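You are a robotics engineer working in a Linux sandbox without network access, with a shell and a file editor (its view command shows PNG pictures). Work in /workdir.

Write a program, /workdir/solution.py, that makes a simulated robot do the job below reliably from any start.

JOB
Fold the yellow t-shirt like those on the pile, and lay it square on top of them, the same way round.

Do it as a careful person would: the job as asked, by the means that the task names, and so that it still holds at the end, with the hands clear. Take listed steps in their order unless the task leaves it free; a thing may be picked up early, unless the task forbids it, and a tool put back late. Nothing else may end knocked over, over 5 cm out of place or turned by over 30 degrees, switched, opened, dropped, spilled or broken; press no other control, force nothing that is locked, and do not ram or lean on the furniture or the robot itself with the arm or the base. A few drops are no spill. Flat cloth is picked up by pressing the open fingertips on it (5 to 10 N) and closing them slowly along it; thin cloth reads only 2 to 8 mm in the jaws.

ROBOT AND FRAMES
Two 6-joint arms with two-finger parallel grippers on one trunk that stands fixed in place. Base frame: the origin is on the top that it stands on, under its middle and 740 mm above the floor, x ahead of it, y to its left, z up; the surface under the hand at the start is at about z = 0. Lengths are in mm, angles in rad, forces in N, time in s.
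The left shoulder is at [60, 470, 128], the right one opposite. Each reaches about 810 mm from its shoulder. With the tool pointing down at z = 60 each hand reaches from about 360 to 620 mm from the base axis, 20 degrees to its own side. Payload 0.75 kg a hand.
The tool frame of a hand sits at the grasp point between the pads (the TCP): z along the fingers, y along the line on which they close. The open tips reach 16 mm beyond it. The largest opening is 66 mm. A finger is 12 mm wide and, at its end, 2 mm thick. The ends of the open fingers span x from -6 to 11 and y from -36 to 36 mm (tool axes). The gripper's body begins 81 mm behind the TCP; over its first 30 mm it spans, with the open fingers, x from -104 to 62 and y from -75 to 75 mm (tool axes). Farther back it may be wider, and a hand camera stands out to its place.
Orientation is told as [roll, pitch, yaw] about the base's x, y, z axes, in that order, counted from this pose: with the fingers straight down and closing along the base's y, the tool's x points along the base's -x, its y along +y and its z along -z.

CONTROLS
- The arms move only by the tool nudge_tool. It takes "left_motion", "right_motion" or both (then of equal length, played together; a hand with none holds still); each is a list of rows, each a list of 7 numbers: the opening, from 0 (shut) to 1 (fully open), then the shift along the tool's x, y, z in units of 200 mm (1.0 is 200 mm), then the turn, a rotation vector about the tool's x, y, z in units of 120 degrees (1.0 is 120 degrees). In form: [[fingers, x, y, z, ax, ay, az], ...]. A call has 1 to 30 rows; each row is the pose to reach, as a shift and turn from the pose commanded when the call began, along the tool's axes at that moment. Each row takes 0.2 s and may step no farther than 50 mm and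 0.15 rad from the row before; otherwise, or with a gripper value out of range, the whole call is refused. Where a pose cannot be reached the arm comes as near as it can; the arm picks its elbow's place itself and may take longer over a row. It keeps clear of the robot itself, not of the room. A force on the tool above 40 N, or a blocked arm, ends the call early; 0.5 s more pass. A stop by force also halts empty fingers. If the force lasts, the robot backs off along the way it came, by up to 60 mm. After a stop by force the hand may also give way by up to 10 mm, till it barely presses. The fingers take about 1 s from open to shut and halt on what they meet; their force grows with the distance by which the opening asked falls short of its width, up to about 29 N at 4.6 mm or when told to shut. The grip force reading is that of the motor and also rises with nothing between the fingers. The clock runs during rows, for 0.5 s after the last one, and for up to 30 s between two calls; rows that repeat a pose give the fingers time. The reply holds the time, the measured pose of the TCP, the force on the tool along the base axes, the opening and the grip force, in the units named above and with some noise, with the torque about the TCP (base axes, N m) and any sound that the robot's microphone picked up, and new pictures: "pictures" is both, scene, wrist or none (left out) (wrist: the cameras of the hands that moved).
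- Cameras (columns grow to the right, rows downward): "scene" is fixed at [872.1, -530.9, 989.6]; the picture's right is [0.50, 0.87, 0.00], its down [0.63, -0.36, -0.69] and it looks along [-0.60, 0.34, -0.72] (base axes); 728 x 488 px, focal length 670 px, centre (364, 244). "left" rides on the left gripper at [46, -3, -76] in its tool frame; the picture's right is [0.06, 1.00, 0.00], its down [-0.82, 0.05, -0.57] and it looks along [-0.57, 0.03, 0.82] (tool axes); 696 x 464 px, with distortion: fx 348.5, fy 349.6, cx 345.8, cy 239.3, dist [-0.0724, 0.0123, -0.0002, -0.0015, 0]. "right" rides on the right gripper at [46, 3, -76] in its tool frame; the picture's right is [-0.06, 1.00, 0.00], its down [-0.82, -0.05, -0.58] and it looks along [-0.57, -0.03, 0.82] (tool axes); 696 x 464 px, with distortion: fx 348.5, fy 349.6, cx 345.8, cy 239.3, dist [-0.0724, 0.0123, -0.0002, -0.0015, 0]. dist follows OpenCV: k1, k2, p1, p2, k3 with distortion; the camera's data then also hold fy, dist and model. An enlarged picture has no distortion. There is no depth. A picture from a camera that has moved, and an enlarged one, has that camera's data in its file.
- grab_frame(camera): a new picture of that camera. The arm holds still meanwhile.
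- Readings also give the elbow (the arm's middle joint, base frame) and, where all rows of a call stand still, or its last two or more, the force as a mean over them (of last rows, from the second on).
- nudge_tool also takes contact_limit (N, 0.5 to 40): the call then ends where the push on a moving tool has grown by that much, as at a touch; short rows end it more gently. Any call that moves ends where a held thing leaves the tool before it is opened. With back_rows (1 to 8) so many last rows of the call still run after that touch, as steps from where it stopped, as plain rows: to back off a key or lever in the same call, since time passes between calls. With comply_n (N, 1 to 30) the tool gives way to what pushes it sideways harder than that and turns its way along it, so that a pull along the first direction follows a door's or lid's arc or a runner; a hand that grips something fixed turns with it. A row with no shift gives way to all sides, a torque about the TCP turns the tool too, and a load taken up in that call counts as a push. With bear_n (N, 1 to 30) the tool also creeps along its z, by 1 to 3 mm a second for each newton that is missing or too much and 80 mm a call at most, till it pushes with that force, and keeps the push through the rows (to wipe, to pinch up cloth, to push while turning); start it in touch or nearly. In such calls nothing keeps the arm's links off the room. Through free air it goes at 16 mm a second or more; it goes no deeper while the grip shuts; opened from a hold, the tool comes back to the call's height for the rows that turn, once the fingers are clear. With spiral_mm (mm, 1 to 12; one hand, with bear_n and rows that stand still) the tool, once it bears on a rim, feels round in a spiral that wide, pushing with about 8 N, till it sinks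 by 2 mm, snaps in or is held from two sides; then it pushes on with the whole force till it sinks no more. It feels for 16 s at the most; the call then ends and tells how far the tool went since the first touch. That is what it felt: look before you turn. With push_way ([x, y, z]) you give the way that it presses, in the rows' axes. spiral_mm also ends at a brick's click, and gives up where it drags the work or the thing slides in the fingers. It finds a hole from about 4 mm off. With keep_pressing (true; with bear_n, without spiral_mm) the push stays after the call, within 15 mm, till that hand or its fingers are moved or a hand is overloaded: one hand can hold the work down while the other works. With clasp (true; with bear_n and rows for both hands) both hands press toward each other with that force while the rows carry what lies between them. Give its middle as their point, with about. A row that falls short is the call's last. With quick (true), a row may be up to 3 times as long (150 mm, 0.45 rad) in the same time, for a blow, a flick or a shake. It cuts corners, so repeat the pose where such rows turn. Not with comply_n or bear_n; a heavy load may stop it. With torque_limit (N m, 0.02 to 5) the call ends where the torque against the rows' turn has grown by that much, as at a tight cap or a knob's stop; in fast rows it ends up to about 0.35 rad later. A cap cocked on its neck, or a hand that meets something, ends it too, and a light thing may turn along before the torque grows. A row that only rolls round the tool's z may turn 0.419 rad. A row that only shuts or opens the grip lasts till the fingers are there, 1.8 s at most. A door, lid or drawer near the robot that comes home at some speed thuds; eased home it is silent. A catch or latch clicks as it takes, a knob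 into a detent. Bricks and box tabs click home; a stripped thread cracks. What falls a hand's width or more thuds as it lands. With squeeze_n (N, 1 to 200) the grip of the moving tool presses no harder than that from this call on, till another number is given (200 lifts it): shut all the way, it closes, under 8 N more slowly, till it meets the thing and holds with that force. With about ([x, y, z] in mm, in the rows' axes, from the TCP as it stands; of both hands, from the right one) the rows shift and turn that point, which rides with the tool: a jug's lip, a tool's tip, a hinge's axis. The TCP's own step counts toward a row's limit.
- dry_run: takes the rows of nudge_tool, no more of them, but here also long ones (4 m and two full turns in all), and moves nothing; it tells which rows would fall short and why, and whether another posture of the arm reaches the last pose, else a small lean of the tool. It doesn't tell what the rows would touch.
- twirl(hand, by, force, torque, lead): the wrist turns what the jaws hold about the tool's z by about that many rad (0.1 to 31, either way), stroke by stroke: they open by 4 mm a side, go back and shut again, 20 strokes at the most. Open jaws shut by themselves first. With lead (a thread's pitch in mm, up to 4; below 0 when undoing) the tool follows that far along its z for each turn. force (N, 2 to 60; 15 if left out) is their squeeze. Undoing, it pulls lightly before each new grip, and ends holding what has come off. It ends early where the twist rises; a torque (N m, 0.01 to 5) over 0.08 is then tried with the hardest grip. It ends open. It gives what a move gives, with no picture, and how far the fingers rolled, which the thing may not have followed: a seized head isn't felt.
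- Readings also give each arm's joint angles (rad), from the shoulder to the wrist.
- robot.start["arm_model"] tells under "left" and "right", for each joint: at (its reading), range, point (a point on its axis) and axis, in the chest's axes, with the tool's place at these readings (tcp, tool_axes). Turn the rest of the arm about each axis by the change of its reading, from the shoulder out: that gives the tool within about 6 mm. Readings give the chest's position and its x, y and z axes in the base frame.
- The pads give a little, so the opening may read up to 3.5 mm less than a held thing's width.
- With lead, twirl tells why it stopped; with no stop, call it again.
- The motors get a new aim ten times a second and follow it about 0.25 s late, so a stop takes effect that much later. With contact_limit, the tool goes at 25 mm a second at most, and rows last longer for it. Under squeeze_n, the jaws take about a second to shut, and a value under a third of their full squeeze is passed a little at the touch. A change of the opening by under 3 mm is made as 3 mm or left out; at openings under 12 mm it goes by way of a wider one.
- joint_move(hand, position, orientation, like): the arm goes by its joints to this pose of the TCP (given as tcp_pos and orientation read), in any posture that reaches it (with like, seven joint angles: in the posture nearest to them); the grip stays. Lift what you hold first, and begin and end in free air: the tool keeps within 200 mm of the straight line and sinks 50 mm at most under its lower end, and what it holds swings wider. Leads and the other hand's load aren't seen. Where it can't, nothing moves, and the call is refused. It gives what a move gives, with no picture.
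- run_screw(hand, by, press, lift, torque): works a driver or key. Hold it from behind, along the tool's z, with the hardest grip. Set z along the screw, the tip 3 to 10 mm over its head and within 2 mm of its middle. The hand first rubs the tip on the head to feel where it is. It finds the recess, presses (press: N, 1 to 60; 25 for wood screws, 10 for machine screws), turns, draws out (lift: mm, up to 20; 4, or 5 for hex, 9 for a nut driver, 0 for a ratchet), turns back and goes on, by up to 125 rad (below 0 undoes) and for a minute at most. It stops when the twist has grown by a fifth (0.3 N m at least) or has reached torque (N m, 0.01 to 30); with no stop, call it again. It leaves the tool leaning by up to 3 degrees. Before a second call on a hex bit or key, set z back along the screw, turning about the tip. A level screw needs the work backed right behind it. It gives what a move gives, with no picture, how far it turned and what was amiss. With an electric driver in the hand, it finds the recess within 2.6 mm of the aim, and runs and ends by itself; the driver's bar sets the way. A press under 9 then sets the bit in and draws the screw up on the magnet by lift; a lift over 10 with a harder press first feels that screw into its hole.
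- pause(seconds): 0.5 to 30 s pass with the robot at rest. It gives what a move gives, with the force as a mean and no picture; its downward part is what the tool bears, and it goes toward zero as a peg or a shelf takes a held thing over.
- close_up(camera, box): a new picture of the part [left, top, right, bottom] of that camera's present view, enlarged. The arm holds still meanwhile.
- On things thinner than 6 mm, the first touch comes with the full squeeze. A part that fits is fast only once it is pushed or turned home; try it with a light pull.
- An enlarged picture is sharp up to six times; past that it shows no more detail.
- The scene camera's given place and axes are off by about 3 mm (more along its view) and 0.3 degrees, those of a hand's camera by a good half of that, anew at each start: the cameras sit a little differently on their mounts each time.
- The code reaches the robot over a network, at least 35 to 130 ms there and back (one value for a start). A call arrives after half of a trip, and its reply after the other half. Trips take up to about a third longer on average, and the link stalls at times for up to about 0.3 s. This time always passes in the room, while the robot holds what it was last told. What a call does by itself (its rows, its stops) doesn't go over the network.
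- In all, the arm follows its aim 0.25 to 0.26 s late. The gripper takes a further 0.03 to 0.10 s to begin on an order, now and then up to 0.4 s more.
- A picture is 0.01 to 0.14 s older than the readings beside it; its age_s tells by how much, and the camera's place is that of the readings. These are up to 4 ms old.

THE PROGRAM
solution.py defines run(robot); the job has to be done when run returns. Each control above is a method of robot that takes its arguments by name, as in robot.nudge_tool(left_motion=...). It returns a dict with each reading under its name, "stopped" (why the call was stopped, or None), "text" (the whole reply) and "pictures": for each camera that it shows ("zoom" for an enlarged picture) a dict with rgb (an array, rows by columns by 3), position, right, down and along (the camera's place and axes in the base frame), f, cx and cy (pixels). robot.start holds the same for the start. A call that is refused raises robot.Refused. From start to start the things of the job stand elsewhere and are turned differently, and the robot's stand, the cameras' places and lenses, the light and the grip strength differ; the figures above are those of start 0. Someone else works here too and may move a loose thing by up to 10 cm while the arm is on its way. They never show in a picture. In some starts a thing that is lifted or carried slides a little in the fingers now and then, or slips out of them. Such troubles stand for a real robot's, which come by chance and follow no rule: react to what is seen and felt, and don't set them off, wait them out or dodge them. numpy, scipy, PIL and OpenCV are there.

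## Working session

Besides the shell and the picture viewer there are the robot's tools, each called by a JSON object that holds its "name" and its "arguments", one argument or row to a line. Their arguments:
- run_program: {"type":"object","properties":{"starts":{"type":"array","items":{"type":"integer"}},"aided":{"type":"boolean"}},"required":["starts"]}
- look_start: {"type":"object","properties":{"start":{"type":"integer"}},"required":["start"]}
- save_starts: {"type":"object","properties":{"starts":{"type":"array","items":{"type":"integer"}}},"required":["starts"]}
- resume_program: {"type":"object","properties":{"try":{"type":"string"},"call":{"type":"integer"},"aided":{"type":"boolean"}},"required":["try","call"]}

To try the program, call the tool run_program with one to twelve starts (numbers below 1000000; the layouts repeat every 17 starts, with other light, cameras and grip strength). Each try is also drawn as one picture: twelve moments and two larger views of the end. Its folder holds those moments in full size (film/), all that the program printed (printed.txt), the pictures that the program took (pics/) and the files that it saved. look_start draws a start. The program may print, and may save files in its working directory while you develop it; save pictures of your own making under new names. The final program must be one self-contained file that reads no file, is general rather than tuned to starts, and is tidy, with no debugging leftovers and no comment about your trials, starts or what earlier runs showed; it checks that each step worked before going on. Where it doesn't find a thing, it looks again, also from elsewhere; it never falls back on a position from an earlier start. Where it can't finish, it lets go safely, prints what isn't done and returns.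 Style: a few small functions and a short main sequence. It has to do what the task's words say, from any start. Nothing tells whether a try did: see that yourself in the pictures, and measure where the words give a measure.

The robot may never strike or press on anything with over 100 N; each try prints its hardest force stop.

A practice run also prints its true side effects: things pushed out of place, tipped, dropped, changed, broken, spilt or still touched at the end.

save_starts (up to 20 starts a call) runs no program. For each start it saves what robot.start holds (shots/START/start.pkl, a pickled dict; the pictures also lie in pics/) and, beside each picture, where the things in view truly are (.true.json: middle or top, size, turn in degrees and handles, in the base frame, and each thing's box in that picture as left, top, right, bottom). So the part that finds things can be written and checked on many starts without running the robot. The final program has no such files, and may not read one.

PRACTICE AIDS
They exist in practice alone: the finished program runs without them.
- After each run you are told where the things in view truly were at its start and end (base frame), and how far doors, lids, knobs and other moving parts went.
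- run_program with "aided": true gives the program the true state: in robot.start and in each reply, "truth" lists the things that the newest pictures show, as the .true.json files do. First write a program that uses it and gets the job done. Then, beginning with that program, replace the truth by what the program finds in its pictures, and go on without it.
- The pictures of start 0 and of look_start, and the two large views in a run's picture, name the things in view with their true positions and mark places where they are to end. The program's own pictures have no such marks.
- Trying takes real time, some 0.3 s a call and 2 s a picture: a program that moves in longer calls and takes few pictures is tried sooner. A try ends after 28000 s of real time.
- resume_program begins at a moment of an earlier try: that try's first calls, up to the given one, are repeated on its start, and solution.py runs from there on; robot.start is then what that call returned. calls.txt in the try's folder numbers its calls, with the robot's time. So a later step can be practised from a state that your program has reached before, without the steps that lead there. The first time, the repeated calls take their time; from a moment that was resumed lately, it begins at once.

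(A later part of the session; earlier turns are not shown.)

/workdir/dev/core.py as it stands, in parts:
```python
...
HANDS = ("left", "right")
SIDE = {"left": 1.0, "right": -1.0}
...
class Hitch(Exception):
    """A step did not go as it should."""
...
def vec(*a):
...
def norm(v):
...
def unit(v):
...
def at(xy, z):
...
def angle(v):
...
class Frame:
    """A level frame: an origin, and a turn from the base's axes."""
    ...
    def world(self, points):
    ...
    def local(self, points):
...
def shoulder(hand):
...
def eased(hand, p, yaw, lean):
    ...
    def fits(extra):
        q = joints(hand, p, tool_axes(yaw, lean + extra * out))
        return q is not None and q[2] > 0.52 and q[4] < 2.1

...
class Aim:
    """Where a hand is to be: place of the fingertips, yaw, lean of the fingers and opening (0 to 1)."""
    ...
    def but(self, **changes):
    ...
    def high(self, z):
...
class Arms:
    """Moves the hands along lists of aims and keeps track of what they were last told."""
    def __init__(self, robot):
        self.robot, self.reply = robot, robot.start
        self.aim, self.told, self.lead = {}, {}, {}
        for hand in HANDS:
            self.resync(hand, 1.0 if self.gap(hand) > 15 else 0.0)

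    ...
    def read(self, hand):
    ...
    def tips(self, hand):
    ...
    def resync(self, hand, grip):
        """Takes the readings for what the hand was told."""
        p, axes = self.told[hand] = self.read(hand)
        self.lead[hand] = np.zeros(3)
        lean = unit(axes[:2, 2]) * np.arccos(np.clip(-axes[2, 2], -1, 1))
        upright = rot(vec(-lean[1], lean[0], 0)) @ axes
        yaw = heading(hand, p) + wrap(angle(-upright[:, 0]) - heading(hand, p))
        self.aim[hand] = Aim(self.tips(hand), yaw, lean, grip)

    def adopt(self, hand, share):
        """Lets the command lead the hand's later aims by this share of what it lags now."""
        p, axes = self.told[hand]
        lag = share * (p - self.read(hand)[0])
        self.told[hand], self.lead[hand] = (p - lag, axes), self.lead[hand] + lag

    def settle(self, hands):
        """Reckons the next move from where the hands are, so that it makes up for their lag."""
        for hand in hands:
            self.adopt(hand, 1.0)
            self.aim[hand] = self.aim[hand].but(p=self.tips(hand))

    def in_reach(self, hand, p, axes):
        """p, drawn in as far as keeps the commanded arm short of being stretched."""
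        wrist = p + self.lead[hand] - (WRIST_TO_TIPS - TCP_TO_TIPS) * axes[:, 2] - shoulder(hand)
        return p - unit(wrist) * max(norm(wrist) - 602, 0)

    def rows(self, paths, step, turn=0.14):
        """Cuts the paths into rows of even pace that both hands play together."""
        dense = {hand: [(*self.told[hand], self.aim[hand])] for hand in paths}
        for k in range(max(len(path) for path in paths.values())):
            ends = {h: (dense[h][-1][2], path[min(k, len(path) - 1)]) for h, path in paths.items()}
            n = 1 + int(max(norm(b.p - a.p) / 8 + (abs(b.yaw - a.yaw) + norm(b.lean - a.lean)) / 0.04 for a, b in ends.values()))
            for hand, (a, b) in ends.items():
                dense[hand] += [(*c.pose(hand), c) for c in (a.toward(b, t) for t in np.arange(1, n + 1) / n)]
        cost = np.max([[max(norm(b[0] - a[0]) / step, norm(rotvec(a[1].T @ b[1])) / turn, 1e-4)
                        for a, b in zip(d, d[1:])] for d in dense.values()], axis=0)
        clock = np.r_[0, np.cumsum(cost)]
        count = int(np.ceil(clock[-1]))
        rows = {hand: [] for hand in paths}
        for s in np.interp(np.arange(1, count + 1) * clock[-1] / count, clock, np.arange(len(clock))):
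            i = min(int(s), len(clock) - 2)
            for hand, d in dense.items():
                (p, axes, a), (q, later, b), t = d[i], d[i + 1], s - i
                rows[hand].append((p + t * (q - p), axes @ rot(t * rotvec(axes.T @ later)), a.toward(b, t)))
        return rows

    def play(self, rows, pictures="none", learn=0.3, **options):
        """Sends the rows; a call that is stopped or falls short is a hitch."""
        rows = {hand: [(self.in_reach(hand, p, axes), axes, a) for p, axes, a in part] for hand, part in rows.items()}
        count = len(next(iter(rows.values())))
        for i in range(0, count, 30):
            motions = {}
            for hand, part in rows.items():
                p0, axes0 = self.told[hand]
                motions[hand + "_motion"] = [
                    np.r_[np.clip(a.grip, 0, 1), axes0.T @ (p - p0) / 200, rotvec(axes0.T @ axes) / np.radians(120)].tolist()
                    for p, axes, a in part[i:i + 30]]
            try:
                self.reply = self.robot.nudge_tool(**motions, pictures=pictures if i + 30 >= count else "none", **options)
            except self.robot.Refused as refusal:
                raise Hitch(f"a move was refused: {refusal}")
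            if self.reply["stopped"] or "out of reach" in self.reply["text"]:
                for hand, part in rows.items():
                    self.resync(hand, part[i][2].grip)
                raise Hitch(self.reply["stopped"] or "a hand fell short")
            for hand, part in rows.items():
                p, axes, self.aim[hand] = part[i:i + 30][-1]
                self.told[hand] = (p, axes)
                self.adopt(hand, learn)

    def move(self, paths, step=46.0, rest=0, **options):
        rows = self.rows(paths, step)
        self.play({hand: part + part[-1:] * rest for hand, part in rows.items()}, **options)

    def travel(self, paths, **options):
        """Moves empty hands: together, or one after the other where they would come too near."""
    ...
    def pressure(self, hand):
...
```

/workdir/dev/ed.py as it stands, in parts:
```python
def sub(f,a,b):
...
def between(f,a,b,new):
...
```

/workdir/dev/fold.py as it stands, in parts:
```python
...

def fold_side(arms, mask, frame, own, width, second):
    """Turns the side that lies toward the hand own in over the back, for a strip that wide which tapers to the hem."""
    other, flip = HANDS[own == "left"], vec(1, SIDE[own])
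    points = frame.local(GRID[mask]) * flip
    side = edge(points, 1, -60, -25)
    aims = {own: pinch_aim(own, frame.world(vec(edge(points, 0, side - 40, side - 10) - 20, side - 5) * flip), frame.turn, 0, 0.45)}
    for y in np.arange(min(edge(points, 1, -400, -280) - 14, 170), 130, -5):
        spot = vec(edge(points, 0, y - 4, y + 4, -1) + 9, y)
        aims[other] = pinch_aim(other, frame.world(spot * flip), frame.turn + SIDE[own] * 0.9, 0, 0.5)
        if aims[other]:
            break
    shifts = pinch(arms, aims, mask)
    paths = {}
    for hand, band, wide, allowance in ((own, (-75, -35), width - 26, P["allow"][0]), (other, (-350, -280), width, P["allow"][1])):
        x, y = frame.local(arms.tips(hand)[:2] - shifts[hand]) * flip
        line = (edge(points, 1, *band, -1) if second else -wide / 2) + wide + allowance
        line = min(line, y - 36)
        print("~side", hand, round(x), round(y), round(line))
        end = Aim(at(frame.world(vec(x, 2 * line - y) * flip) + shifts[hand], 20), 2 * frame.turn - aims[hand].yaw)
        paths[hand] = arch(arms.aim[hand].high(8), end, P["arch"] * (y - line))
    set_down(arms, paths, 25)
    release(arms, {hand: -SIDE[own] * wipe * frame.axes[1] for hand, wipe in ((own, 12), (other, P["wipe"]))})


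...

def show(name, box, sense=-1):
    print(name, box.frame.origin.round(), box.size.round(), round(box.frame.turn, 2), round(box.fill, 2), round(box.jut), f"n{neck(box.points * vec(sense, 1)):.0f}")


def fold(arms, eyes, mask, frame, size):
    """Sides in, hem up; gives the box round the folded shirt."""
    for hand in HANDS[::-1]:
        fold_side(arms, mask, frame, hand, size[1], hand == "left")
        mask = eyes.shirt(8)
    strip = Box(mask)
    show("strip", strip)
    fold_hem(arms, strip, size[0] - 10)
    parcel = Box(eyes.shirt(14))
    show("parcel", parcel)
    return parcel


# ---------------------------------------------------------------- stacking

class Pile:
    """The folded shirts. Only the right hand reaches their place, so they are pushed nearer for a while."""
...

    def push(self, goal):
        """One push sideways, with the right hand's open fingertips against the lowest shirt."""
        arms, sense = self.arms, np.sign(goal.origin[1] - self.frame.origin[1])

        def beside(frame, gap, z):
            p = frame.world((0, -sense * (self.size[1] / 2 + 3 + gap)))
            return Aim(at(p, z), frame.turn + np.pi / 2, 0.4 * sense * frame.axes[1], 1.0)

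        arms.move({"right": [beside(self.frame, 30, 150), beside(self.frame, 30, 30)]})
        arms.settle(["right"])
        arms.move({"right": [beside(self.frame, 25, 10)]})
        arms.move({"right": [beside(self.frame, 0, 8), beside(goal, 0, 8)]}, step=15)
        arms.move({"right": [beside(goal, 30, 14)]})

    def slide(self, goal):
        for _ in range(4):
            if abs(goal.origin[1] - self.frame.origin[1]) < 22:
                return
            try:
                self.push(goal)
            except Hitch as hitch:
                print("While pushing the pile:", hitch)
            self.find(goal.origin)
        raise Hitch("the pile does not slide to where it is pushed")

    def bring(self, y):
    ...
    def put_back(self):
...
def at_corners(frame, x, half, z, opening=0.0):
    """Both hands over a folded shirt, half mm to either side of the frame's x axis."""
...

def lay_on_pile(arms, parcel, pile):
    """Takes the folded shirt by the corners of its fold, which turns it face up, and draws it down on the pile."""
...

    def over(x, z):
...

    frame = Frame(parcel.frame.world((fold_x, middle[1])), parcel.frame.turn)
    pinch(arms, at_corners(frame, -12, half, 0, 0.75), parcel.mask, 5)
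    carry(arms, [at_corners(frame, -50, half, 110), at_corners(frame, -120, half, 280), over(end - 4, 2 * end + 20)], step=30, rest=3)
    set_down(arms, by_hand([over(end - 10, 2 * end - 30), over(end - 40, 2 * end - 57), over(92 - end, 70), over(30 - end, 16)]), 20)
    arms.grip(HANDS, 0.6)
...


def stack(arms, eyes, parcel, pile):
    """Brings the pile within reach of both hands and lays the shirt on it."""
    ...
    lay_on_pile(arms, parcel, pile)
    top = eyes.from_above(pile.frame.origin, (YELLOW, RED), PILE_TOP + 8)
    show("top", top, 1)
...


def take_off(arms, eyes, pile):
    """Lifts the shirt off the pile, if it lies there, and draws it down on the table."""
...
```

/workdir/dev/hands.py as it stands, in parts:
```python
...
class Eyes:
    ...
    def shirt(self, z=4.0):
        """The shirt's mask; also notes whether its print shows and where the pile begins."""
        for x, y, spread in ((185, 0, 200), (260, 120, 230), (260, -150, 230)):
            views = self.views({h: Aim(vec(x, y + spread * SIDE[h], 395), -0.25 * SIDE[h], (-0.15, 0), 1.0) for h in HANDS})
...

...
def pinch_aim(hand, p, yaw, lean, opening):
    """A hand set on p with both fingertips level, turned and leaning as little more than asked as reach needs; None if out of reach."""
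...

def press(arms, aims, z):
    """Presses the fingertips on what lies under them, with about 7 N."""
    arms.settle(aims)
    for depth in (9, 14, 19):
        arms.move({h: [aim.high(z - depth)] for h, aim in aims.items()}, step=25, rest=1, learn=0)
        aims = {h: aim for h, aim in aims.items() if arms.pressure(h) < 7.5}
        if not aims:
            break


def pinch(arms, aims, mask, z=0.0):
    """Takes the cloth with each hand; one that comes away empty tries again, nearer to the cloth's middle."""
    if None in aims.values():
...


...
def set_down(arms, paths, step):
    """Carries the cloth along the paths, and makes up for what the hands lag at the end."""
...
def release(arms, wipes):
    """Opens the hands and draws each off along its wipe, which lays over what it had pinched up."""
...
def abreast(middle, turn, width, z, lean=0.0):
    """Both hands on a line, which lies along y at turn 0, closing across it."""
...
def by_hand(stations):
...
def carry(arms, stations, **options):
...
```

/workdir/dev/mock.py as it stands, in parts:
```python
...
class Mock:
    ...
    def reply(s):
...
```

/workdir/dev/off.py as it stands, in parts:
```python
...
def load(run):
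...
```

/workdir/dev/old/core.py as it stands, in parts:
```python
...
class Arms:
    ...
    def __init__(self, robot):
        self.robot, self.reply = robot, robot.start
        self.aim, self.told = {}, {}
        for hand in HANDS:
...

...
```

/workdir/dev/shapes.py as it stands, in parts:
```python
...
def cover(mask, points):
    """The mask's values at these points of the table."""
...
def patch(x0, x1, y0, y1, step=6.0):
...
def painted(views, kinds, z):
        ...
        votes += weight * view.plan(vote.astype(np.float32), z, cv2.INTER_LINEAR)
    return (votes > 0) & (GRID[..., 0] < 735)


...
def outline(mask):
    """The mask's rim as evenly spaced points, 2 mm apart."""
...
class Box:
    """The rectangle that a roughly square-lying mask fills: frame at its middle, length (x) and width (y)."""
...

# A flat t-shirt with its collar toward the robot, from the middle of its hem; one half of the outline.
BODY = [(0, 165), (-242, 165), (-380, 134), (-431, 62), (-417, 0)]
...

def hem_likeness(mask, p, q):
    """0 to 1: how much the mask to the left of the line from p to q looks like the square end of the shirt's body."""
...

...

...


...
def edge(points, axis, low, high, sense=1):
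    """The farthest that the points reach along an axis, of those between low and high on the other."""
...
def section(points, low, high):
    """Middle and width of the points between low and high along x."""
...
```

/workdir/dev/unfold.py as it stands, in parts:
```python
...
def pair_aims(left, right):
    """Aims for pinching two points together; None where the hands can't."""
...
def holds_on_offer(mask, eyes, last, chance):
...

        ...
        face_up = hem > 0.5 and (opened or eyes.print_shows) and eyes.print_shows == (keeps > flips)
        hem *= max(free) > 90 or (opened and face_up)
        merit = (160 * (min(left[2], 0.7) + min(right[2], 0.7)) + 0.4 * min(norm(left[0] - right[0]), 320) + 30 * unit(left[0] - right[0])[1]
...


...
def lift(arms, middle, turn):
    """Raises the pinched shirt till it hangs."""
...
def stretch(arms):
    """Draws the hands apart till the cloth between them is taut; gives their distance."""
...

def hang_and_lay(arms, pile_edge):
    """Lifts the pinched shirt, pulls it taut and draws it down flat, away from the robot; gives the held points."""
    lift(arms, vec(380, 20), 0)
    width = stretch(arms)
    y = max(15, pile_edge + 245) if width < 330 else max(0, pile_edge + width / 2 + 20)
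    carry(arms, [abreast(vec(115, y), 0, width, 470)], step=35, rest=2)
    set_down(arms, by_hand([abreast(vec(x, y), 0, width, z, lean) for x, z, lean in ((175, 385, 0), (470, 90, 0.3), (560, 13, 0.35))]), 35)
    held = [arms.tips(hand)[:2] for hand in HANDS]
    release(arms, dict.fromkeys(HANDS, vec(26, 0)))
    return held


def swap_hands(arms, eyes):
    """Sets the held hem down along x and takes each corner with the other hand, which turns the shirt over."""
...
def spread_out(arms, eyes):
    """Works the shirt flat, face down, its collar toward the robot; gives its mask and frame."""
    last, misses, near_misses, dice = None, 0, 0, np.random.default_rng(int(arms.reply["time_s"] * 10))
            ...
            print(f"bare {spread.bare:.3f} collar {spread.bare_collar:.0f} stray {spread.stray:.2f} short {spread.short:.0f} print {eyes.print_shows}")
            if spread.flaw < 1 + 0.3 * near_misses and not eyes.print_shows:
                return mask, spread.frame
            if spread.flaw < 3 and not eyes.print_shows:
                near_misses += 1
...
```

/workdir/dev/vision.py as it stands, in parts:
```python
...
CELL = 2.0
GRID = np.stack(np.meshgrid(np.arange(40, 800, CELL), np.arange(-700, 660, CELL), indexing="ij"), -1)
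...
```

View /tmp/m.png

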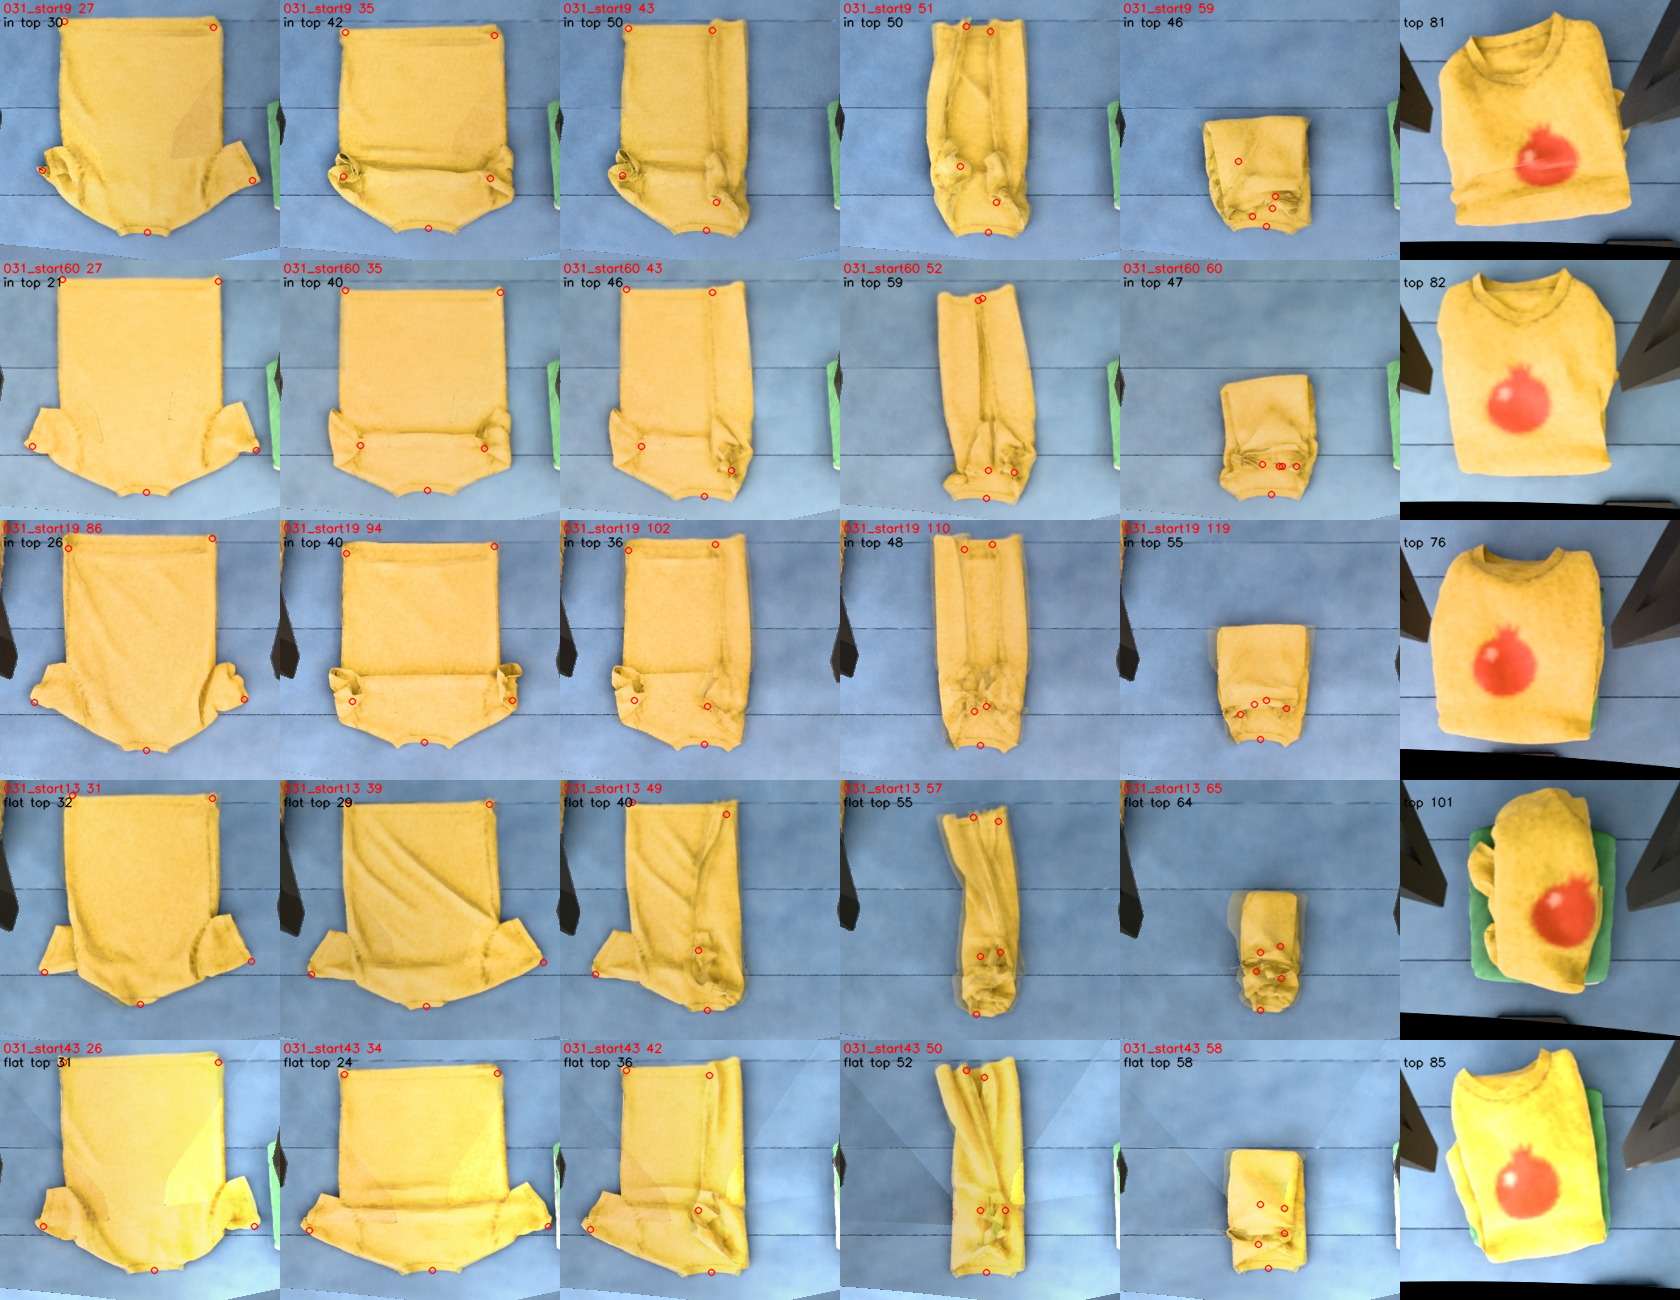

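```bash
cd /workdir/dev; mkdir -p old/v035; cp core.py vision.py shapes.py hands.py unfold.py fold.py f5.py old/v035/
cat ed.py mock.py mock2.py; python3 stops.py 035 | cut -c1-200 | head -40
```

```text
def sub(f,a,b):
    s=open(f).read(); assert s.count(a)==1,(f,a,s.count(a)); open(f,'w').write(s.replace(a,b))
def between(f,a,b,new):
    s=open(f).read(); i=s.index(a); j=s.index(b,i) if b else len(s); open(f,'w').write(s[:i]+new+s[j:])
"""offline kinematic stand-in: integrates rows, warns of limits and clearances"""
def hand_points(p, axes):
    pts = [vec(x, y, z) for x in (-25, 25) for y in (-75, -35, 0, 35, 75) for z in (-81, -111)]
    pts += [vec(x, y, z) for x in (-104, 62) for y in (-25, 0, 25) for z in (-81, -120)] + [vec(0, 0, z) for z in (16, -40, -200)]
    return p + np.array(pts) @ axes.T
class Mock:
    class Refused(Exception): pass
    def __init__(s, start, truth=None):
        s.start = dict(start); s.truth = truth; s.pose = {}; s.grip = {}; s.t = 0; s.n = 0; s.q = {}
        if truth: s.start["truth"] = truth
        for h in HANDS:
            s.pose[h] = (vec(*start[h + "_tcp_pos"]), Rotation.from_euler("xyz", start[h + "_orientation"]).as_matrix() @ FINGERS_DOWN); s.grip[h] = 1.0
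    def reply(s):
        r = dict(stopped=None, text="", time_s=s.t, pictures={})
        for h in HANDS:
            p, axes = s.pose[h]
            r.update({h + "_tcp_pos": list(p), h + "_orientation": list(Rotation.from_matrix(axes @ FINGERS_DOWN.T).as_euler("xyz")), h + "_finger_gap": max(3.0, s.grip[h] * 66), h + "_grasp_force": 0, h + "_wrist_force": [0, 0, 0], h + "_mean force": [0, 0, 0]})
        if s.truth: r["truth"] = s.truth
        return r
    def nudge_tool(s, **kw):
        s.n += 1; base = dict(s.pose); warn = {}
        for i in range(max(len(kw.get(h + "_motion", [])) for h in HANDS)):
            s.t += 0.2
            for h in HANDS:
                if h + "_motion" not in kw: continue
                row = kw[h + "_motion"][i]; p0, a0 = base[h]
                p, axes = p0 + a0 @ vec(*row[1:4]) * 200, a0 @ rot(vec(*row[4:]) * np.radians(120))
                k = 3 if kw.get("quick") else 1
                if np.linalg.norm(p - s.pose[h][0]) > 50 * k or np.linalg.norm(rotvec(s.pose[h][1].T @ axes)) > 0.15 * k: warn.setdefault(h + " STEP", (i, p))
                s.pose[h] = p, axes; s.grip[h] = row[0]; q = joints(h, p + 16 * axes[:, 2], axes)
                if q is None: warn.setdefault(h + " span", (i, p)); continue
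                for name, bad in (("q1", abs(q[0]) > 1.33), ("q2", not -1.8 < q[1] < 1.22), ("q5", q[4] > 2.2), ("q6", abs(q[5]) > 3.1),
                                  ("jump", h in s.q and np.abs(q - s.q[h]).max() > 0.6), ("low", hand_points(p, axes)[:-3, 2].min() < 12)):
                    if bad: warn.setdefault(f"{h} {name}", (i, p, np.round(q, 2).tolist()))
                s.q[h] = q
            a, b = (hand_points(*s.pose[h]) for h in HANDS)
            if np.linalg.norm(a[:, None] - b, axis=2).min() < 35: warn.setdefault("near", (i, s.pose["left"][0], s.pose["right"][0]))
        s.t += 0.6
        for k, v in warn.items(): print("call", s.n, k, *[np.round(x) if isinstance(x, np.ndarray) else x for x in v])
        return s.reply()
"""kinematic check of the motion primitives, without pictures"""
import sys,os,pickle,builtins
for _f in ('core','vision','shapes','hands','unfold','fold','mock'): exec(open(f'/workdir/dev/{_f}.py').read())
def print(*a):
    if not str(a[0]).startswith(('~','Taut','off')): builtins.print(*a)
drift=lambda *a:(vec(0,0),1.0); View=lambda p:None
_r=Mock.reply
def _reply(s):
    r=_r(s); r['pictures']={h:None for h in HANDS}
    for h in HANDS: r[h+'_wrist_force']=[0,0,8]
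    return r
Mock.reply=_reply
P={'sleeves':'in'}
def fresh(name):
    print('--',name); L=pickle.load(open('/workdir/runs/019_start9/log.pkl','rb')); M=Mock(L[-1][2]); A=Arms(M); home(A); return A
def shape(frame,half):
    m=np.zeros(GRID.shape[:2],np.uint8); P=frame.world(half+[(x,-y) for x,y in half[::-1]]); cv2.fillPoly(m,[((P-GRID[0,0])/CELL)[:,::-1].astype(np.int32)],1); return m>0
def home(A): A.travel({h:[A.aim[h].high(max(A.aim[h].p[2],120)),Aim(vec(185,200*SIDE[h],395),-.25*SIDE[h],(-.15,0),1.)] for h in HANDS})
P=dict(arch=1.05,wipe=12,allow=(22,16))
if 'f' in sys.argv[1]:
  for o in ((575,15),(590,6),(560,60)):
    A=fresh(f'fold {o}'); F=Frame(o,0); m=shape(F,BODY[:1]+SLEEVE+BODY[3:])
    for h in HANDS: fold_side(A,m,F,h,187,False); home(A)
    m=shape(F,[(0,80),(-410,92),(-431,60)]); fold_hem(A,Box(m),215); home(A)
if 'p' in sys.argv[1]:
  for p in ((321,-485),(371,-485),(371,-335),(321,-285)):
    A=fresh(f'pile {p}'); B=lambda o:Box(shape(Frame(o,0),[(106,89),(-106,89)]))
    class E:
        pile_edge=p[1]+95; first=True; n=0
        def from_above(s,q,*a):
            q=p if s.first else q; s.first=False; A.move({'right':[A.aim['right'].high(max(120,A.aim['right'].p[2])),Aim(at(q,290),0.,(-.45,0),1.)]}); return B(q)
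        def shirt(s,z): home(A); s.n+=1; return B((p[0],-200) if s.n==1 else (300,200)).mask
    show=lambda *a:0; e=E(); Q=Pile(A,e); stack(A,e,B((270,15)),Q); take_off(A,e,Q); Q.put_back()
if 'u' in sys.argv[1]:
  M=shape(Frame((500,0),0),BODY)
  for l,r,e in (((260,-70),(260,-220),-390),((380,130),(330,0),-190),((170,150),(170,-150),-240),((200,-60),(490,-60),-240),((490,-40),(200,-60),-240),((590,150),(590,-150),-390),((300,280),(250,-220),-240),((200,200),(400,60),-240)):
    A=fresh(f'hold {l} {r}'); a=pair_aims(vec(*l),vec(*r))
    if not a: print('no aims'); continue
    pinch(A,a,M); hang_and_lay(A,e); home(A)
  A=fresh('swap'); pinch(A,pair_aims(vec(560,150),vec(560,-150)),M)
  class E:
    def shirt(s): home(A); return shape(Frame((350,-90),-np.pi/2),BODY)
  swap_hands(A,E()); hang_and_lay(A,-240)
200 180 l 4/4 tips [314 138 -14] z [ 4 -5 -8] q [  9   1  24  28   2 -29] other [416  10  16] F[1 0 0]
200 182 l 2/5 tips [322 146  53] z [ 4 -6 -7] q [  9   0  24  18   1 -20] other [414   8  48] the arm can't take that pose from this posture; sh
201 3 r 3/3 tips [ 387 -203  -11] z [-2  3 -9] q [  5   4  17   4  11 -20] other [283 -68  24] F[-5 -4  8]
201 78 r 4/4 tips [542 -42 -20] z [ 1  6 -8] q [  5   8  11   6   8 -12] other [557  70  19] F[8 4 4]
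201 161 r 21/22 tips [ 318 -304    0] z [ 0  4 -9] q [  1   0  24   6   8 -18] other [181 198 408] F[2 0 2]
201 166 r 6/6 tips [ 316 -293    6] z [ 0  4 -9] q [  2   0  24   6   7 -17] other [181 198 408] F[ 1  0 -1]
201 171 r 5/5 tips [ 318 -293    5] z [ 0  4 -9] q [  2   0  24   6   8 -18] other [181 198 408] F[-2 -1  6]
201 176 r 4/5 tips [ 315 -308    4] z [ 0  4 -9] q [  1   0  24   6   7 -18] other [181 198 408] F[2 1 1]
202 185 r 6/9 tips [ 321 -378    2] z [ 0  4 -9] q [ -1   0  24   6   8 -21] other [181 200 408] F[1 1 0]
202 190 r 7/8 tips [ 324 -347    4] z [ 0  4 -9] q [  0   0  23   5   8 -20] other [181 201 408] F[-3  2  2]
202 195 r 6/6 tips [ 321 -331    4] z [ 0  4 -9] q [  1   0  23   5   8 -20] other [181 201 408] F[-3  2  2]
202 200 r 5/5 tips [ 320 -331    4] z [ 0  4 -9] q [  1   0  24   6   8 -19] other [181 201 408] F[-3  2  3]
203 44 l 4/4 tips [275 166 -21] z [  0   0 -10] q [ 9  3 20  0  9 -6] other [ 296 -119   18] F[0 1 4]
203 104 r 8/14 tips [ 338 -116  300] z [ -1   0 -10] q [ 8  6  4  1 22  7] other [212 104 310] joint 5 at its end (1 is at the shoulder); short b
203 117 r 9/11 tips [ 114 -119  467] z [-1  4 -9] q [13  2  3  2 22 -2] other [114 157 488] joint 5 at its end (1 is at the shoulder); short b
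204 3 r 3/3 tips [ 201 -213  -12] z [ 2  3 -9] q [11 -1 26 -4  3  7] other [324 -77  12] F[ 0 -1  4]
204 8 r 4/4 tips [ 199 -198  -12] z [ 3  3 -9] q [12 -1 25 -7  3 11] other [326 -81  13] F[ 0 -2  4]
204 13 r 4/4 tips [ 274 -227  -10] z [ 1  4 -9] q [  7   0  25  10   3 -14] other [316 -74  12] F[-2 -2  2]
205 94 l 4/4 tips [156 172 -19] z [  0   0 -10] q [12  1 22  0  8 -1] other [240 -80  18] F[-1  1  6]
208 16 r 4/4 tips [144 -74 -22] z [ 0  4 -9] q [13  2 22  3  4 -5] other [243  93  22] F[0 0 4]
208 22 l 1/2 tips [250 100 -14] z [ -1  -2 -10] q [ 10   3  19   3   8 -13] other [159 -82  19] F[ 1 -2  2]
208 208 r 12/13 tips [ 399 -127  446] z [ 4  4 -8] q [ 7  4  2  0 19 -8] other [396 171 445] the arm is stretched; short by 33.0 mm and 0.087 r
208 229 l 1/2 tips [265 169 -17] z [  0   0 -10] q [10  2 20  0  9 -6] other [ 274 -110   18] F[-2  3  0]
208 235 l 1/2 tips [278 169 -12] z [  0   0 -10] q [ 9  3 20  0  9 -6] other [ 285 -115   18] F[ 1 -1  4]
209 85 r 2/4 tips [ 256 -102   -5] z [  0   0 -10] q [11  3 18  0 10  9] other [506 -65  21] the arm would meet the other arm; short by 13.0 mm
209 87 l 3/5 tips [517 -68  76] z [ 7 -2 -7] q [ 10  11   6  -7  10 -21] other [ 264 -112   80] the arm would meet the other arm; short by 14.0 mm
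```

```bash
cd /workdir/dev; cat > /tmp/e.py <<'EOF'
from ed import *
# core
sub('core.py',"return q is not None and q[2] > 0.52 and q[4] < 2.1","return q is not None and q[2] > 0.52 + 0.25 * np.clip(p[2] / 150, 0, 1) and q[4] < 2.0")
sub('core.py',"self.aim, self.told, self.lead = {}, {}, {}","self.aim, self.told = {}, {}")
sub('core.py',"        self.lead[hand] = np.zeros(3)\n","")
between('core.py',"        lag = share * (p - self.read","\n    def settle","        self.told[hand] = (p + share * (self.read(hand)[0] - p), axes)\n")
between('core.py',"    def in_reach","    def rows","")
between('core.py',"        rows = {hand: [(self.in_reach","        count = len(next","")
between('core.py','''            if self.reply["stopped"] or "out of''',"\n    def move",'''            ends = {hand: part[i:i + 30][-1] for hand, part in rows.items()}
            short = "out of reach" in self.reply["text"]
            if self.reply["stopped"] or short and any(norm(self.read(h)[0] - end[0]) > 30 for h, end in ends.items()):
                for hand, part in rows.items():
                    self.resync(hand, part[i][2].grip)
                raise Hitch(self.reply["stopped"] or "a hand fell short")
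            for hand, (p, axes, aim) in ends.items():
                self.told[hand], self.aim[hand] = self.read(hand) if short else (p, axes), aim
                self.adopt(hand, learn)
''')
# shapes
between('shapes.py',"# A flat t-shirt","def hem_likeness",'''# A flat t-shirt with its collar toward +x, from the middle of its hem; one half of the outline.
BODY = [(0, 165), (242, 165), (380, 134), (431, 62), (417, 0)]
SLEEVE = [(242, 165), (240, 204), (330, 246), (380, 134)]


def pattern(half):
    """Points round an outline that is given by its half, and how deep inside it each lies; the hem's end is left out."""
    rim = np.float32(half + [(x, -y) for x, y in half[::-1]])
    points = patch(40, 470, -282, 283)
    return points, np.array([cv2.pointPolygonTest(rim, (float(x), float(y)), True) for x, y in points])


class Spread:
    """How well a mask matches a shirt lying flat with its hem toward the robot."""

    def __init__(self, mask):
        (points, depth), sleeved = pattern(BODY), pattern(BODY[:1] + SLEEVE + BODY[3:])[1]
        inside, around = points[depth > 0], points[(sleeved < 0) & (sleeved > -30)]
        soft = ndimage.gaussian_filter(mask * 1.0, 3)

        def misfit(f):
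            frame = Frame(f[:2], f[2] / 200)
            return cover(soft, frame.world(around)).sum() - cover(soft, frame.world(inside)).sum()

        start = np.r_[GRID[mask].mean(0) - vec(215, 0), 0]
        best = optimize.minimize(misfit, start, method="Nelder-Mead",
                                 options=dict(initial_simplex=start + np.r_[np.zeros((1, 3)), 20 * np.eye(3)], xatol=0.5)).x
        self.frame = Frame(best[:2], best[2] / 200)
        covered = cover(mask, self.frame.world(points)) > 0.5
        self.bare = np.mean(~covered[depth > 10])
        self.stray = np.mean(covered[sleeved < -20])
        self.bare_collar = np.max(depth * ~covered * (points[:, 0] > 370) * (np.abs(points[:, 1]) < 100))
        self.short = 6 * np.mean([np.sum(cover(mask, self.frame.world(patch(6, 96, y, y + 1))) < 0.5) for y in (-90, -30, 30, 90)])
        self.flaw = max(self.bare / 0.012, self.stray / 0.01, self.bare_collar / 20, self.short / 22)


''')
sub('vision.py',"(GRID[..., 0] < 735)","(GRID[..., 0] < 745)")
# hands
between('hands.py',"def press(","def pinch(",'''def press(arms, aims, z):
    """Presses the fingertips on what lies under them, with about 7 N. The arms are stiffer near their shoulders."""
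    arms.settle(aims)
    give = {h: (norm(aim.p[:2] - shoulder(h)[:2]) / 575) ** 1.4 / 1.2 for h, aim in aims.items()}
    for depth, force in ((1, 9), (3, 13), (6, 16)):
        arms.move({h: [aim.high(z - depth - force * give[h])] for h, aim in aims.items()}, step=20, rest=1, learn=0)
        aims = {h: aim for h, aim in aims.items() if arms.pressure(h) < 7.5}
        if not aims:
            break


''')
sub('hands.py',"((185, 0, 200), (260, 120, 230), (260, -150, 230))","((230, 0, 200), (260, 120, 230), (260, -150, 230))")
# unfold
between('unfold.py',"def hang_and_lay","def swap_hands",'''def hang_and_lay(arms, pile_edge):
    """Lifts the pinched shirt, pulls it taut and draws it down flat, toward the robot; gives the held points."""
    lift(arms, vec(420, 20), 0)
    width = stretch(arms)
    y = max(15, pile_edge + 245) if width < 330 else max(0, pile_edge + width / 2 + 20)
    carry(arms, [abreast(vec(635, y), 0, width, 462)], step=35, rest=2)
    set_down(arms, by_hand([abreast(vec(x, y), 0, width, z) for x, z in ((578, 380), (290, 90), (205, 13))]), 35)
    held = [arms.tips(hand)[:2] for hand in HANDS]
    release(arms, dict.fromkeys(HANDS, vec(-26, 0)))
    return held


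''')
sub('unfold.py',"if spread.flaw < 1 + 0.3 * near_misses and not eyes.print_shows:","if spread.flaw < 1 + 0.1 * near_misses and eyes.print_shows:")
sub('unfold.py',"if spread.flaw < 3 and not eyes.print_shows:","if spread.flaw < 3 and eyes.print_shows:")
sub('unfold.py',"Works the shirt flat, face down, its collar toward the robot","Works the shirt flat, face up, its hem toward the robot")
sub('unfold.py',"hem *= max(free) > 90 or (opened and face_up)","hem *= max(free) > 90 or (opened and face_up)")
# fold
between('fold.py',"def fold_side","def show",'''def tuck_side(arms, mask, frame, own, half, drag):
    """Lifts the shirt by both ends of a line half mm from its middle, and lays it down on the side that hangs from it."""
    other, flip, out = HANDS[own == "left"], vec(1, SIDE[own]), SIDE[own] * frame.axes[1]
    points = frame.local(GRID[mask]) * flip
    top, bottom = (edge(points, 0, half - 5, half + 5, sense) for sense in (1, -1))
    aims = {own: pinch_aim(own, frame.world(vec(top - 14, half) * flip), frame.turn, 0, 0.45),
            other: pinch_aim(other, frame.world(vec(bottom + 8, half) * flip), frame.turn + SIDE[own] * P["hemyaw"], 0, 0.5)}
    pinch(arms, aims, mask)
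    paths = {}
    for hand, pull in ((own, 3), (other, -3)):
        start = arms.aim[hand].but(p=at(arms.tips(hand)[:2] + pull * frame.axes[0], 0))
        paths[hand] = [start.but(p=at(start.p[:2] + y * out, z)) for y, z in ((-10, 45), (-60, 120), (-150, 168), (-105, 135), (drag / 2 - 25, 50), (drag, 14))]
    set_down(arms, paths, 25)
    release(arms, dict.fromkeys(HANDS, P["wipe"] * out))


''')
between('fold.py',"def fold(","\n\n# ---------------------------------------------------------------- stacking",'''def fold_sides(arms, eyes, mask, frame, width):
    """Tucks both sides under; gives the box round the strip that is left."""
    tuck_side(arms, mask, frame, "right", width / 2 + 3, np.clip(frame.origin[1] + 5, 10, 70))
    mask = eyes.shirt(8)
    points = frame.local(GRID[mask])
    near, far = (frame.world((x, edge(points, 1, x - 30, x + 30, -1) + width / 2)) for x in (70, 330))
    tuck_side(arms, mask, Frame(near - 70 * unit(far - near), angle(far - near)), "left", width / 2 + 3, 8)
    strip = Box(eyes.shirt(10))
    show("strip", strip, 1)
    return strip
''')
between('fold.py',"def lay_on_pile","    hover = ",'''def lay_on_pile(arms, strip, pile):
    """Lifts the strip by both ends of a line across it, so that it hangs double, and draws it down on the pile."""
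    length = pile.size[0] - 6
    fold_x, end = edge(strip.points, 0, -80, 80) - length, length / 2
    middle, width = section(strip.points, fold_x - 20, fold_x + 20)
    half = width / 2 - P["inset"]
''')
between('fold.py',"    frame = Frame(parcel.frame.world((fold_x","    set_down(arms, by_hand([over",'''    frame = Frame(strip.frame.world(middle), strip.frame.turn)
    pinch(arms, at_corners(frame, 0, half, 0, 0.6), strip.mask, 3)
    carry(arms, [at_corners(frame, 0, half, 110), at_corners(frame, 0, half, 280), over(end - 4, 2 * end + 20)], step=30, rest=3, pictures="scene")
''')
sub('fold.py',"over(30 - end, 16)]), 20)","over(14 - end, 16)]), 20)")
between('fold.py',"def stack","    top = eyes",'''def stack(arms, eyes, strip, pile):
    """Brings the pile within reach of both hands and lays the shirt on it."""
    pile.bring(min(-200, strip.frame.origin[1] - strip.size[1] / 2 - pile.size[1] / 2 - 35))
    lay_on_pile(arms, strip, pile)
''')
sub('fold.py','''beside(self.frame, 25, 10)]})
        arms.move({"right": [beside(self.frame, 0, 8), beside(goal, 0, 8)]}, step=15)
        arms.move({"right": [beside(goal, 30, 14)]})''','''beside(self.frame, 25, z)]})
        arms.move({"right": [beside(self.frame, 0, z), beside(goal, 0, z)]}, step=15)
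        arms.move({"right": [beside(goal, 30, z + 6)]})''')
sub('fold.py',"def push(self, goal):","def push(self, goal, z):")
sub('fold.py',"for _ in range(4):\n            if abs(goal","for z in (15, 15, 19, 23, None):\n            if abs(goal")
sub('fold.py',"self.push(goal)\n","self.push(goal, z or 15)\n")
EOF
PYTHONPATH=. python3 /tmp/e.py
cat > mock2.py <<'EOF'
"""kinematic check of the motion primitives, without pictures"""
import sys,os,pickle,builtins
for _f in ('core','vision','shapes','hands','unfold','fold','mock'): exec(open(f'/workdir/dev/{_f}.py').read())
def print(*a):
    if not str(a[0]).startswith(('~','Taut','off')): builtins.print(*a)
drift=lambda *a:(vec(0,0),1.0); View=lambda p:None
_r=Mock.reply
def _reply(s):
    r=_r(s); r['pictures']={h:None for h in HANDS}
    for h in HANDS: r[h+'_wrist_force']=[0,0,8]
    return r
Mock.reply=_reply
def fresh(name):
    print('--',name); L=pickle.load(open('/workdir/runs/019_start9/log.pkl','rb')); M=Mock(L[-1][2]); A=Arms(M); home(A); return A
def shape(frame,half):
    m=np.zeros(GRID.shape[:2],np.uint8); P=frame.world(half+[(x,-y) for x,y in half[::-1]]); cv2.fillPoly(m,[((P-GRID[0,0])/CELL)[:,::-1].astype(np.int32)],1); return m>0
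def home(A): A.travel({h:[A.aim[h].high(max(A.aim[h].p[2],120)),Aim(vec(230,200*SIDE[h],395),-.25*SIDE[h],(-.15,0),1.)] for h in HANDS})
P=dict(wipe=12,hemyaw=1.3,inset=14)
_pa=pinch
def pinch(A,aims,*a):
    if 'v' in sys.argv[1]: print({h:(x.p.round().tolist(),round(float(x.yaw),2),x.lean.round(2).tolist()) if x else None for h,x in aims.items()})
    return _pa(A,aims,*a)
if 'f' in sys.argv[1]:
  for o in ((185,15),(170,65),(205,30)):
    A=fresh(f'fold {o}'); F=Frame(o,0); m=shape(F,BODY[:1]+SLEEVE+BODY[3:])
    tuck_side(A,m,F,'right',96,o[1]+5); home(A)
    F=Frame((o[0],0),0); tuck_side(A,shape(F,BODY),F,'left',96,8); home(A)
if 'p' in sys.argv[1]:
  for p in ((321,-485),(371,-485),(371,-335),(321,-285)):
    A=fresh(f'pile {p}'); B=lambda o,l=106:Box(shape(Frame(o,0),[(l,89),(-l,89)]))
    class E:
        pile_edge=p[1]+95; first=True; n=0
        def from_above(s,q,*a):
            q=p if s.first else q; s.first=False; A.move({'right':[A.aim['right'].high(max(120,A.aim['right'].p[2])),Aim(at(q,290),0.,(-.45,0),1.)]}); return B(q)
        def shirt(s,z): home(A); s.n+=1; return B((p[0],-200) if s.n==1 else (300,200)).mask
    show=lambda *a:0; e=E(); Q=Pile(A,e); stack(A,e,B((400,0),210),Q); take_off(A,e,Q); Q.put_back()
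if 'u' in sys.argv[1]:
  M=shape(Frame((200,0),0),BODY)
  for l,r,e in (((260,-70),(260,-220),-390),((380,130),(330,0),-190),((170,150),(170,-150),-240),((200,-60),(490,-60),-240),((490,-40),(200,-60),-240),((610,150),(610,-150),-390),((600,250),(550,-230),-240),((600,200),(500,60),-240)):
    A=fresh(f'hold {l} {r}'); a=pair_aims(vec(*l),vec(*r))
    if not a: print('no aims'); continue
    pinch(A,a,M); hang_and_lay(A,e); home(A)
  A=fresh('swap'); pinch(A,pair_aims(vec(560,150),vec(560,-150)),M)
  class E:
    def shirt(s): home(A); return shape(Frame((350,-90),np.pi/2),BODY)
  swap_hands(A,E()); hang_and_lay(A,-240)
EOF
python3 mock2.py fpuv
```

```text
-- fold (185, 15)Traceback (most recent call last):
  File "/tmp/e.py", line 57, in <module>
    sub('vision.py',"(GRID[..., 0] < 735)","(GRID[..., 0] < 745)")
    ~~~^^^^^^^^^^^^^^^^^^^^^^^^^^^^^^^^^^^^^^^^^^^^^^^^^^^^^^^^^^^
  File "/workdir/dev/ed.py", line 2, in sub
    s=open(f).read(); assert s.count(a)==1,(f,a,s.count(a)); open(f,'w').write(s.replace(a,b))
                             ^^^^^^^^^^^^^
AssertionError: ('vision.py', '(GRID[..., 0] < 735)', 0)
Traceback (most recent call last):
  File "/workdir/dev/mock2.py", line 26, in <module>
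    tuck_side(A,m,F,'right',96,o[1]+5); home(A)
    ^^^^^^^^^
NameError: name 'tuck_side' is not defined
```

```bash
cd /workdir/dev; python3 - <<'EOF'
s=open('/tmp/e.py').read(); i=s.index("# hands\n"); open('/tmp/e.py','w').write("from ed import *\n"+s[i:])
EOF
PYTHONPATH=. python3 /tmp/e.py; python3 mock2.py fpuv
```

```text
-- fold (185, 15)
{'right': ([574.0, -81.0, 0.0], 0.0, [0.4, 0.0]), 'left': ([196.0, -81.0, 0.0], -1.5, [0.03, -0.4])}
{'left': ([574.0, 96.0, 0.0], 0.0, [0.3, 0.0]), 'right': ([196.0, 96.0, 0.0], 1.5, [0.04, 0.5])}
-- fold (170, 65)
{'right': ([560.0, -31.0, 0.0], 0.0, [0.5, 0.0]), 'left': ([182.0, -31.0, 0.0], -1.5, [0.03, -0.4])}
{'left': ([560.0, 96.0, 0.0], -0.0, [0.3, -0.0]), 'right': ([182.0, 96.0, 0.0], 1.6, [-0.02, 0.6])}
-- fold (205, 30)
{'right': ([594.0, -66.0, 0.0], 0.0, [0.5, 0.0]), 'left': ([216.0, -66.0, 0.0], -1.3, [0.0, -0.0])}
{'left': ([594.0, 96.0, 0.0], 0.0, [0.4, 0.0]), 'right': ([216.0, 96.0, 0.0], 1.4, [0.02, 0.1])}
-- pile (321, -485)
{'left': ([385.0, 74.0, 0.0], -1.57, [-0.0, -0.72]), 'right': ([385.0, -76.0, 0.0], 1.57, [0.0, 0.35])}
{'right': ([380.0, -166.0, 0.0], -0.0, [0.0, -0.0])}
-- pile (371, -485)
{'left': ([385.0, 74.0, 0.0], -1.57, [-0.0, -0.72]), 'right': ([385.0, -76.0, 0.0], 1.57, [0.0, 0.35])}
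{'right': ([430.0, -166.0, 0.0], 0.0, [0.0, 0.0])}
-- pile (371, -335)
{'left': ([385.0, 74.0, 0.0], -1.57, [-0.0, -0.72]), 'right': ([385.0, -76.0, 0.0], 1.57, [0.0, 0.35])}
{'right': ([434.0, -166.0, 0.0], -0.0, [0.0, -0.0])}
-- pile (321, -285)
{'left': ([385.0, 74.0, 0.0], -1.57, [-0.0, -0.72]), 'right': ([385.0, -76.0, 0.0], 1.57, [0.0, 0.35])}
{'right': ([384.0, -166.0, 0.0], -0.0, [0.0, -0.0])}
-- hold (260, -70) (260, -220)
{'left': ([260.0, -70.0, 0.0], -1.57, [-0.0, -0.5]), 'right': ([260.0, -220.0, 0.0], 1.57, [0.0, 0.5])}
-- hold (380, 130) (330, 0)
{'left': ([380.0, 130.0, 0.0], -1.94, [-0.2, -0.52]), 'right': ([330.0, 0.0, 0.0], 1.2, [0.2, 0.52])}
call 7 right jump 8 [606. -25. 457.] [0.64, 0.64, 0.79, 2.65, 0.32, 2.92]
call 8 right jump 0 [611. -20. 437.] [0.68, 0.65, 0.83, 3.14, 0.32, 2.26]
-- hold (170, 150) (170, -150)
{'left': ([170.0, 150.0, 0.0], -1.57, [0.0, -0.0]), 'right': ([170.0, -150.0, 0.0], 1.57, [0.0, 0.0])}
-- hold (200, -60) (490, -60)
{'left': ([200.0, -60.0, 0.0], 0.0, [-0.1, -0.0]), 'right': ([490.0, -60.0, 0.0], 3.14, [0.1, 0.0])}
-- hold (490, -40) (200, -60)
{'left': ([490.0, -40.0, 0.0], -3.07, [0.7, 0.05]), 'right': ([200.0, -60.0, 0.0], 0.07, [0.0, 0.0])}
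call 4 left low 1 [480. -41.  17.] [-1.06, 1.13, 0.54, 0.67, 1.21, 1.85]
call 5 left low 0 [480. -41.   2.] [-1.06, 1.15, 0.56, 0.68, 1.18, 1.83]
call 6 near 3 [484.  -9. 129.] [213. -74. 131.]
-- hold (610, 150) (610, -150)
{'left': ([610.0, 150.0, 0.0], -1.57, [0.0, -0.5]), 'right': ([610.0, -150.0, 0.0], 1.57, [-0.0, 0.5])}
-- hold (600, 250) (550, -230)
{'left': ([600.0, 250.0, 0.0], -1.67, [-0.0, -0.0]), 'right': ([550.0, -230.0, 0.0], 1.47, [0.0, 0.0])}
-- hold (600, 200) (500, 60)
{'left': ([600.0, 200.0, 0.0], -1.79, [-0.09, -0.38]), 'right': ([500.0, 60.0, 0.0], 0.95, [0.29, 0.41])}
-- swap
{'left': ([560.0, 150.0, 0.0], -1.57, [-0.0, -0.1]), 'right': ([560.0, -150.0, 0.0], 1.57, [-0.0, 0.1])}
call 10 near 2 [469. -62. 158.] [ 203. -108.  162.]
{'left': ([195.0, -79.0, 0.0], -0.0, [-0.1, 0.0]), 'right': ([503.0, -79.0, 0.0], 3.14, [0.1, -0.0])}
```

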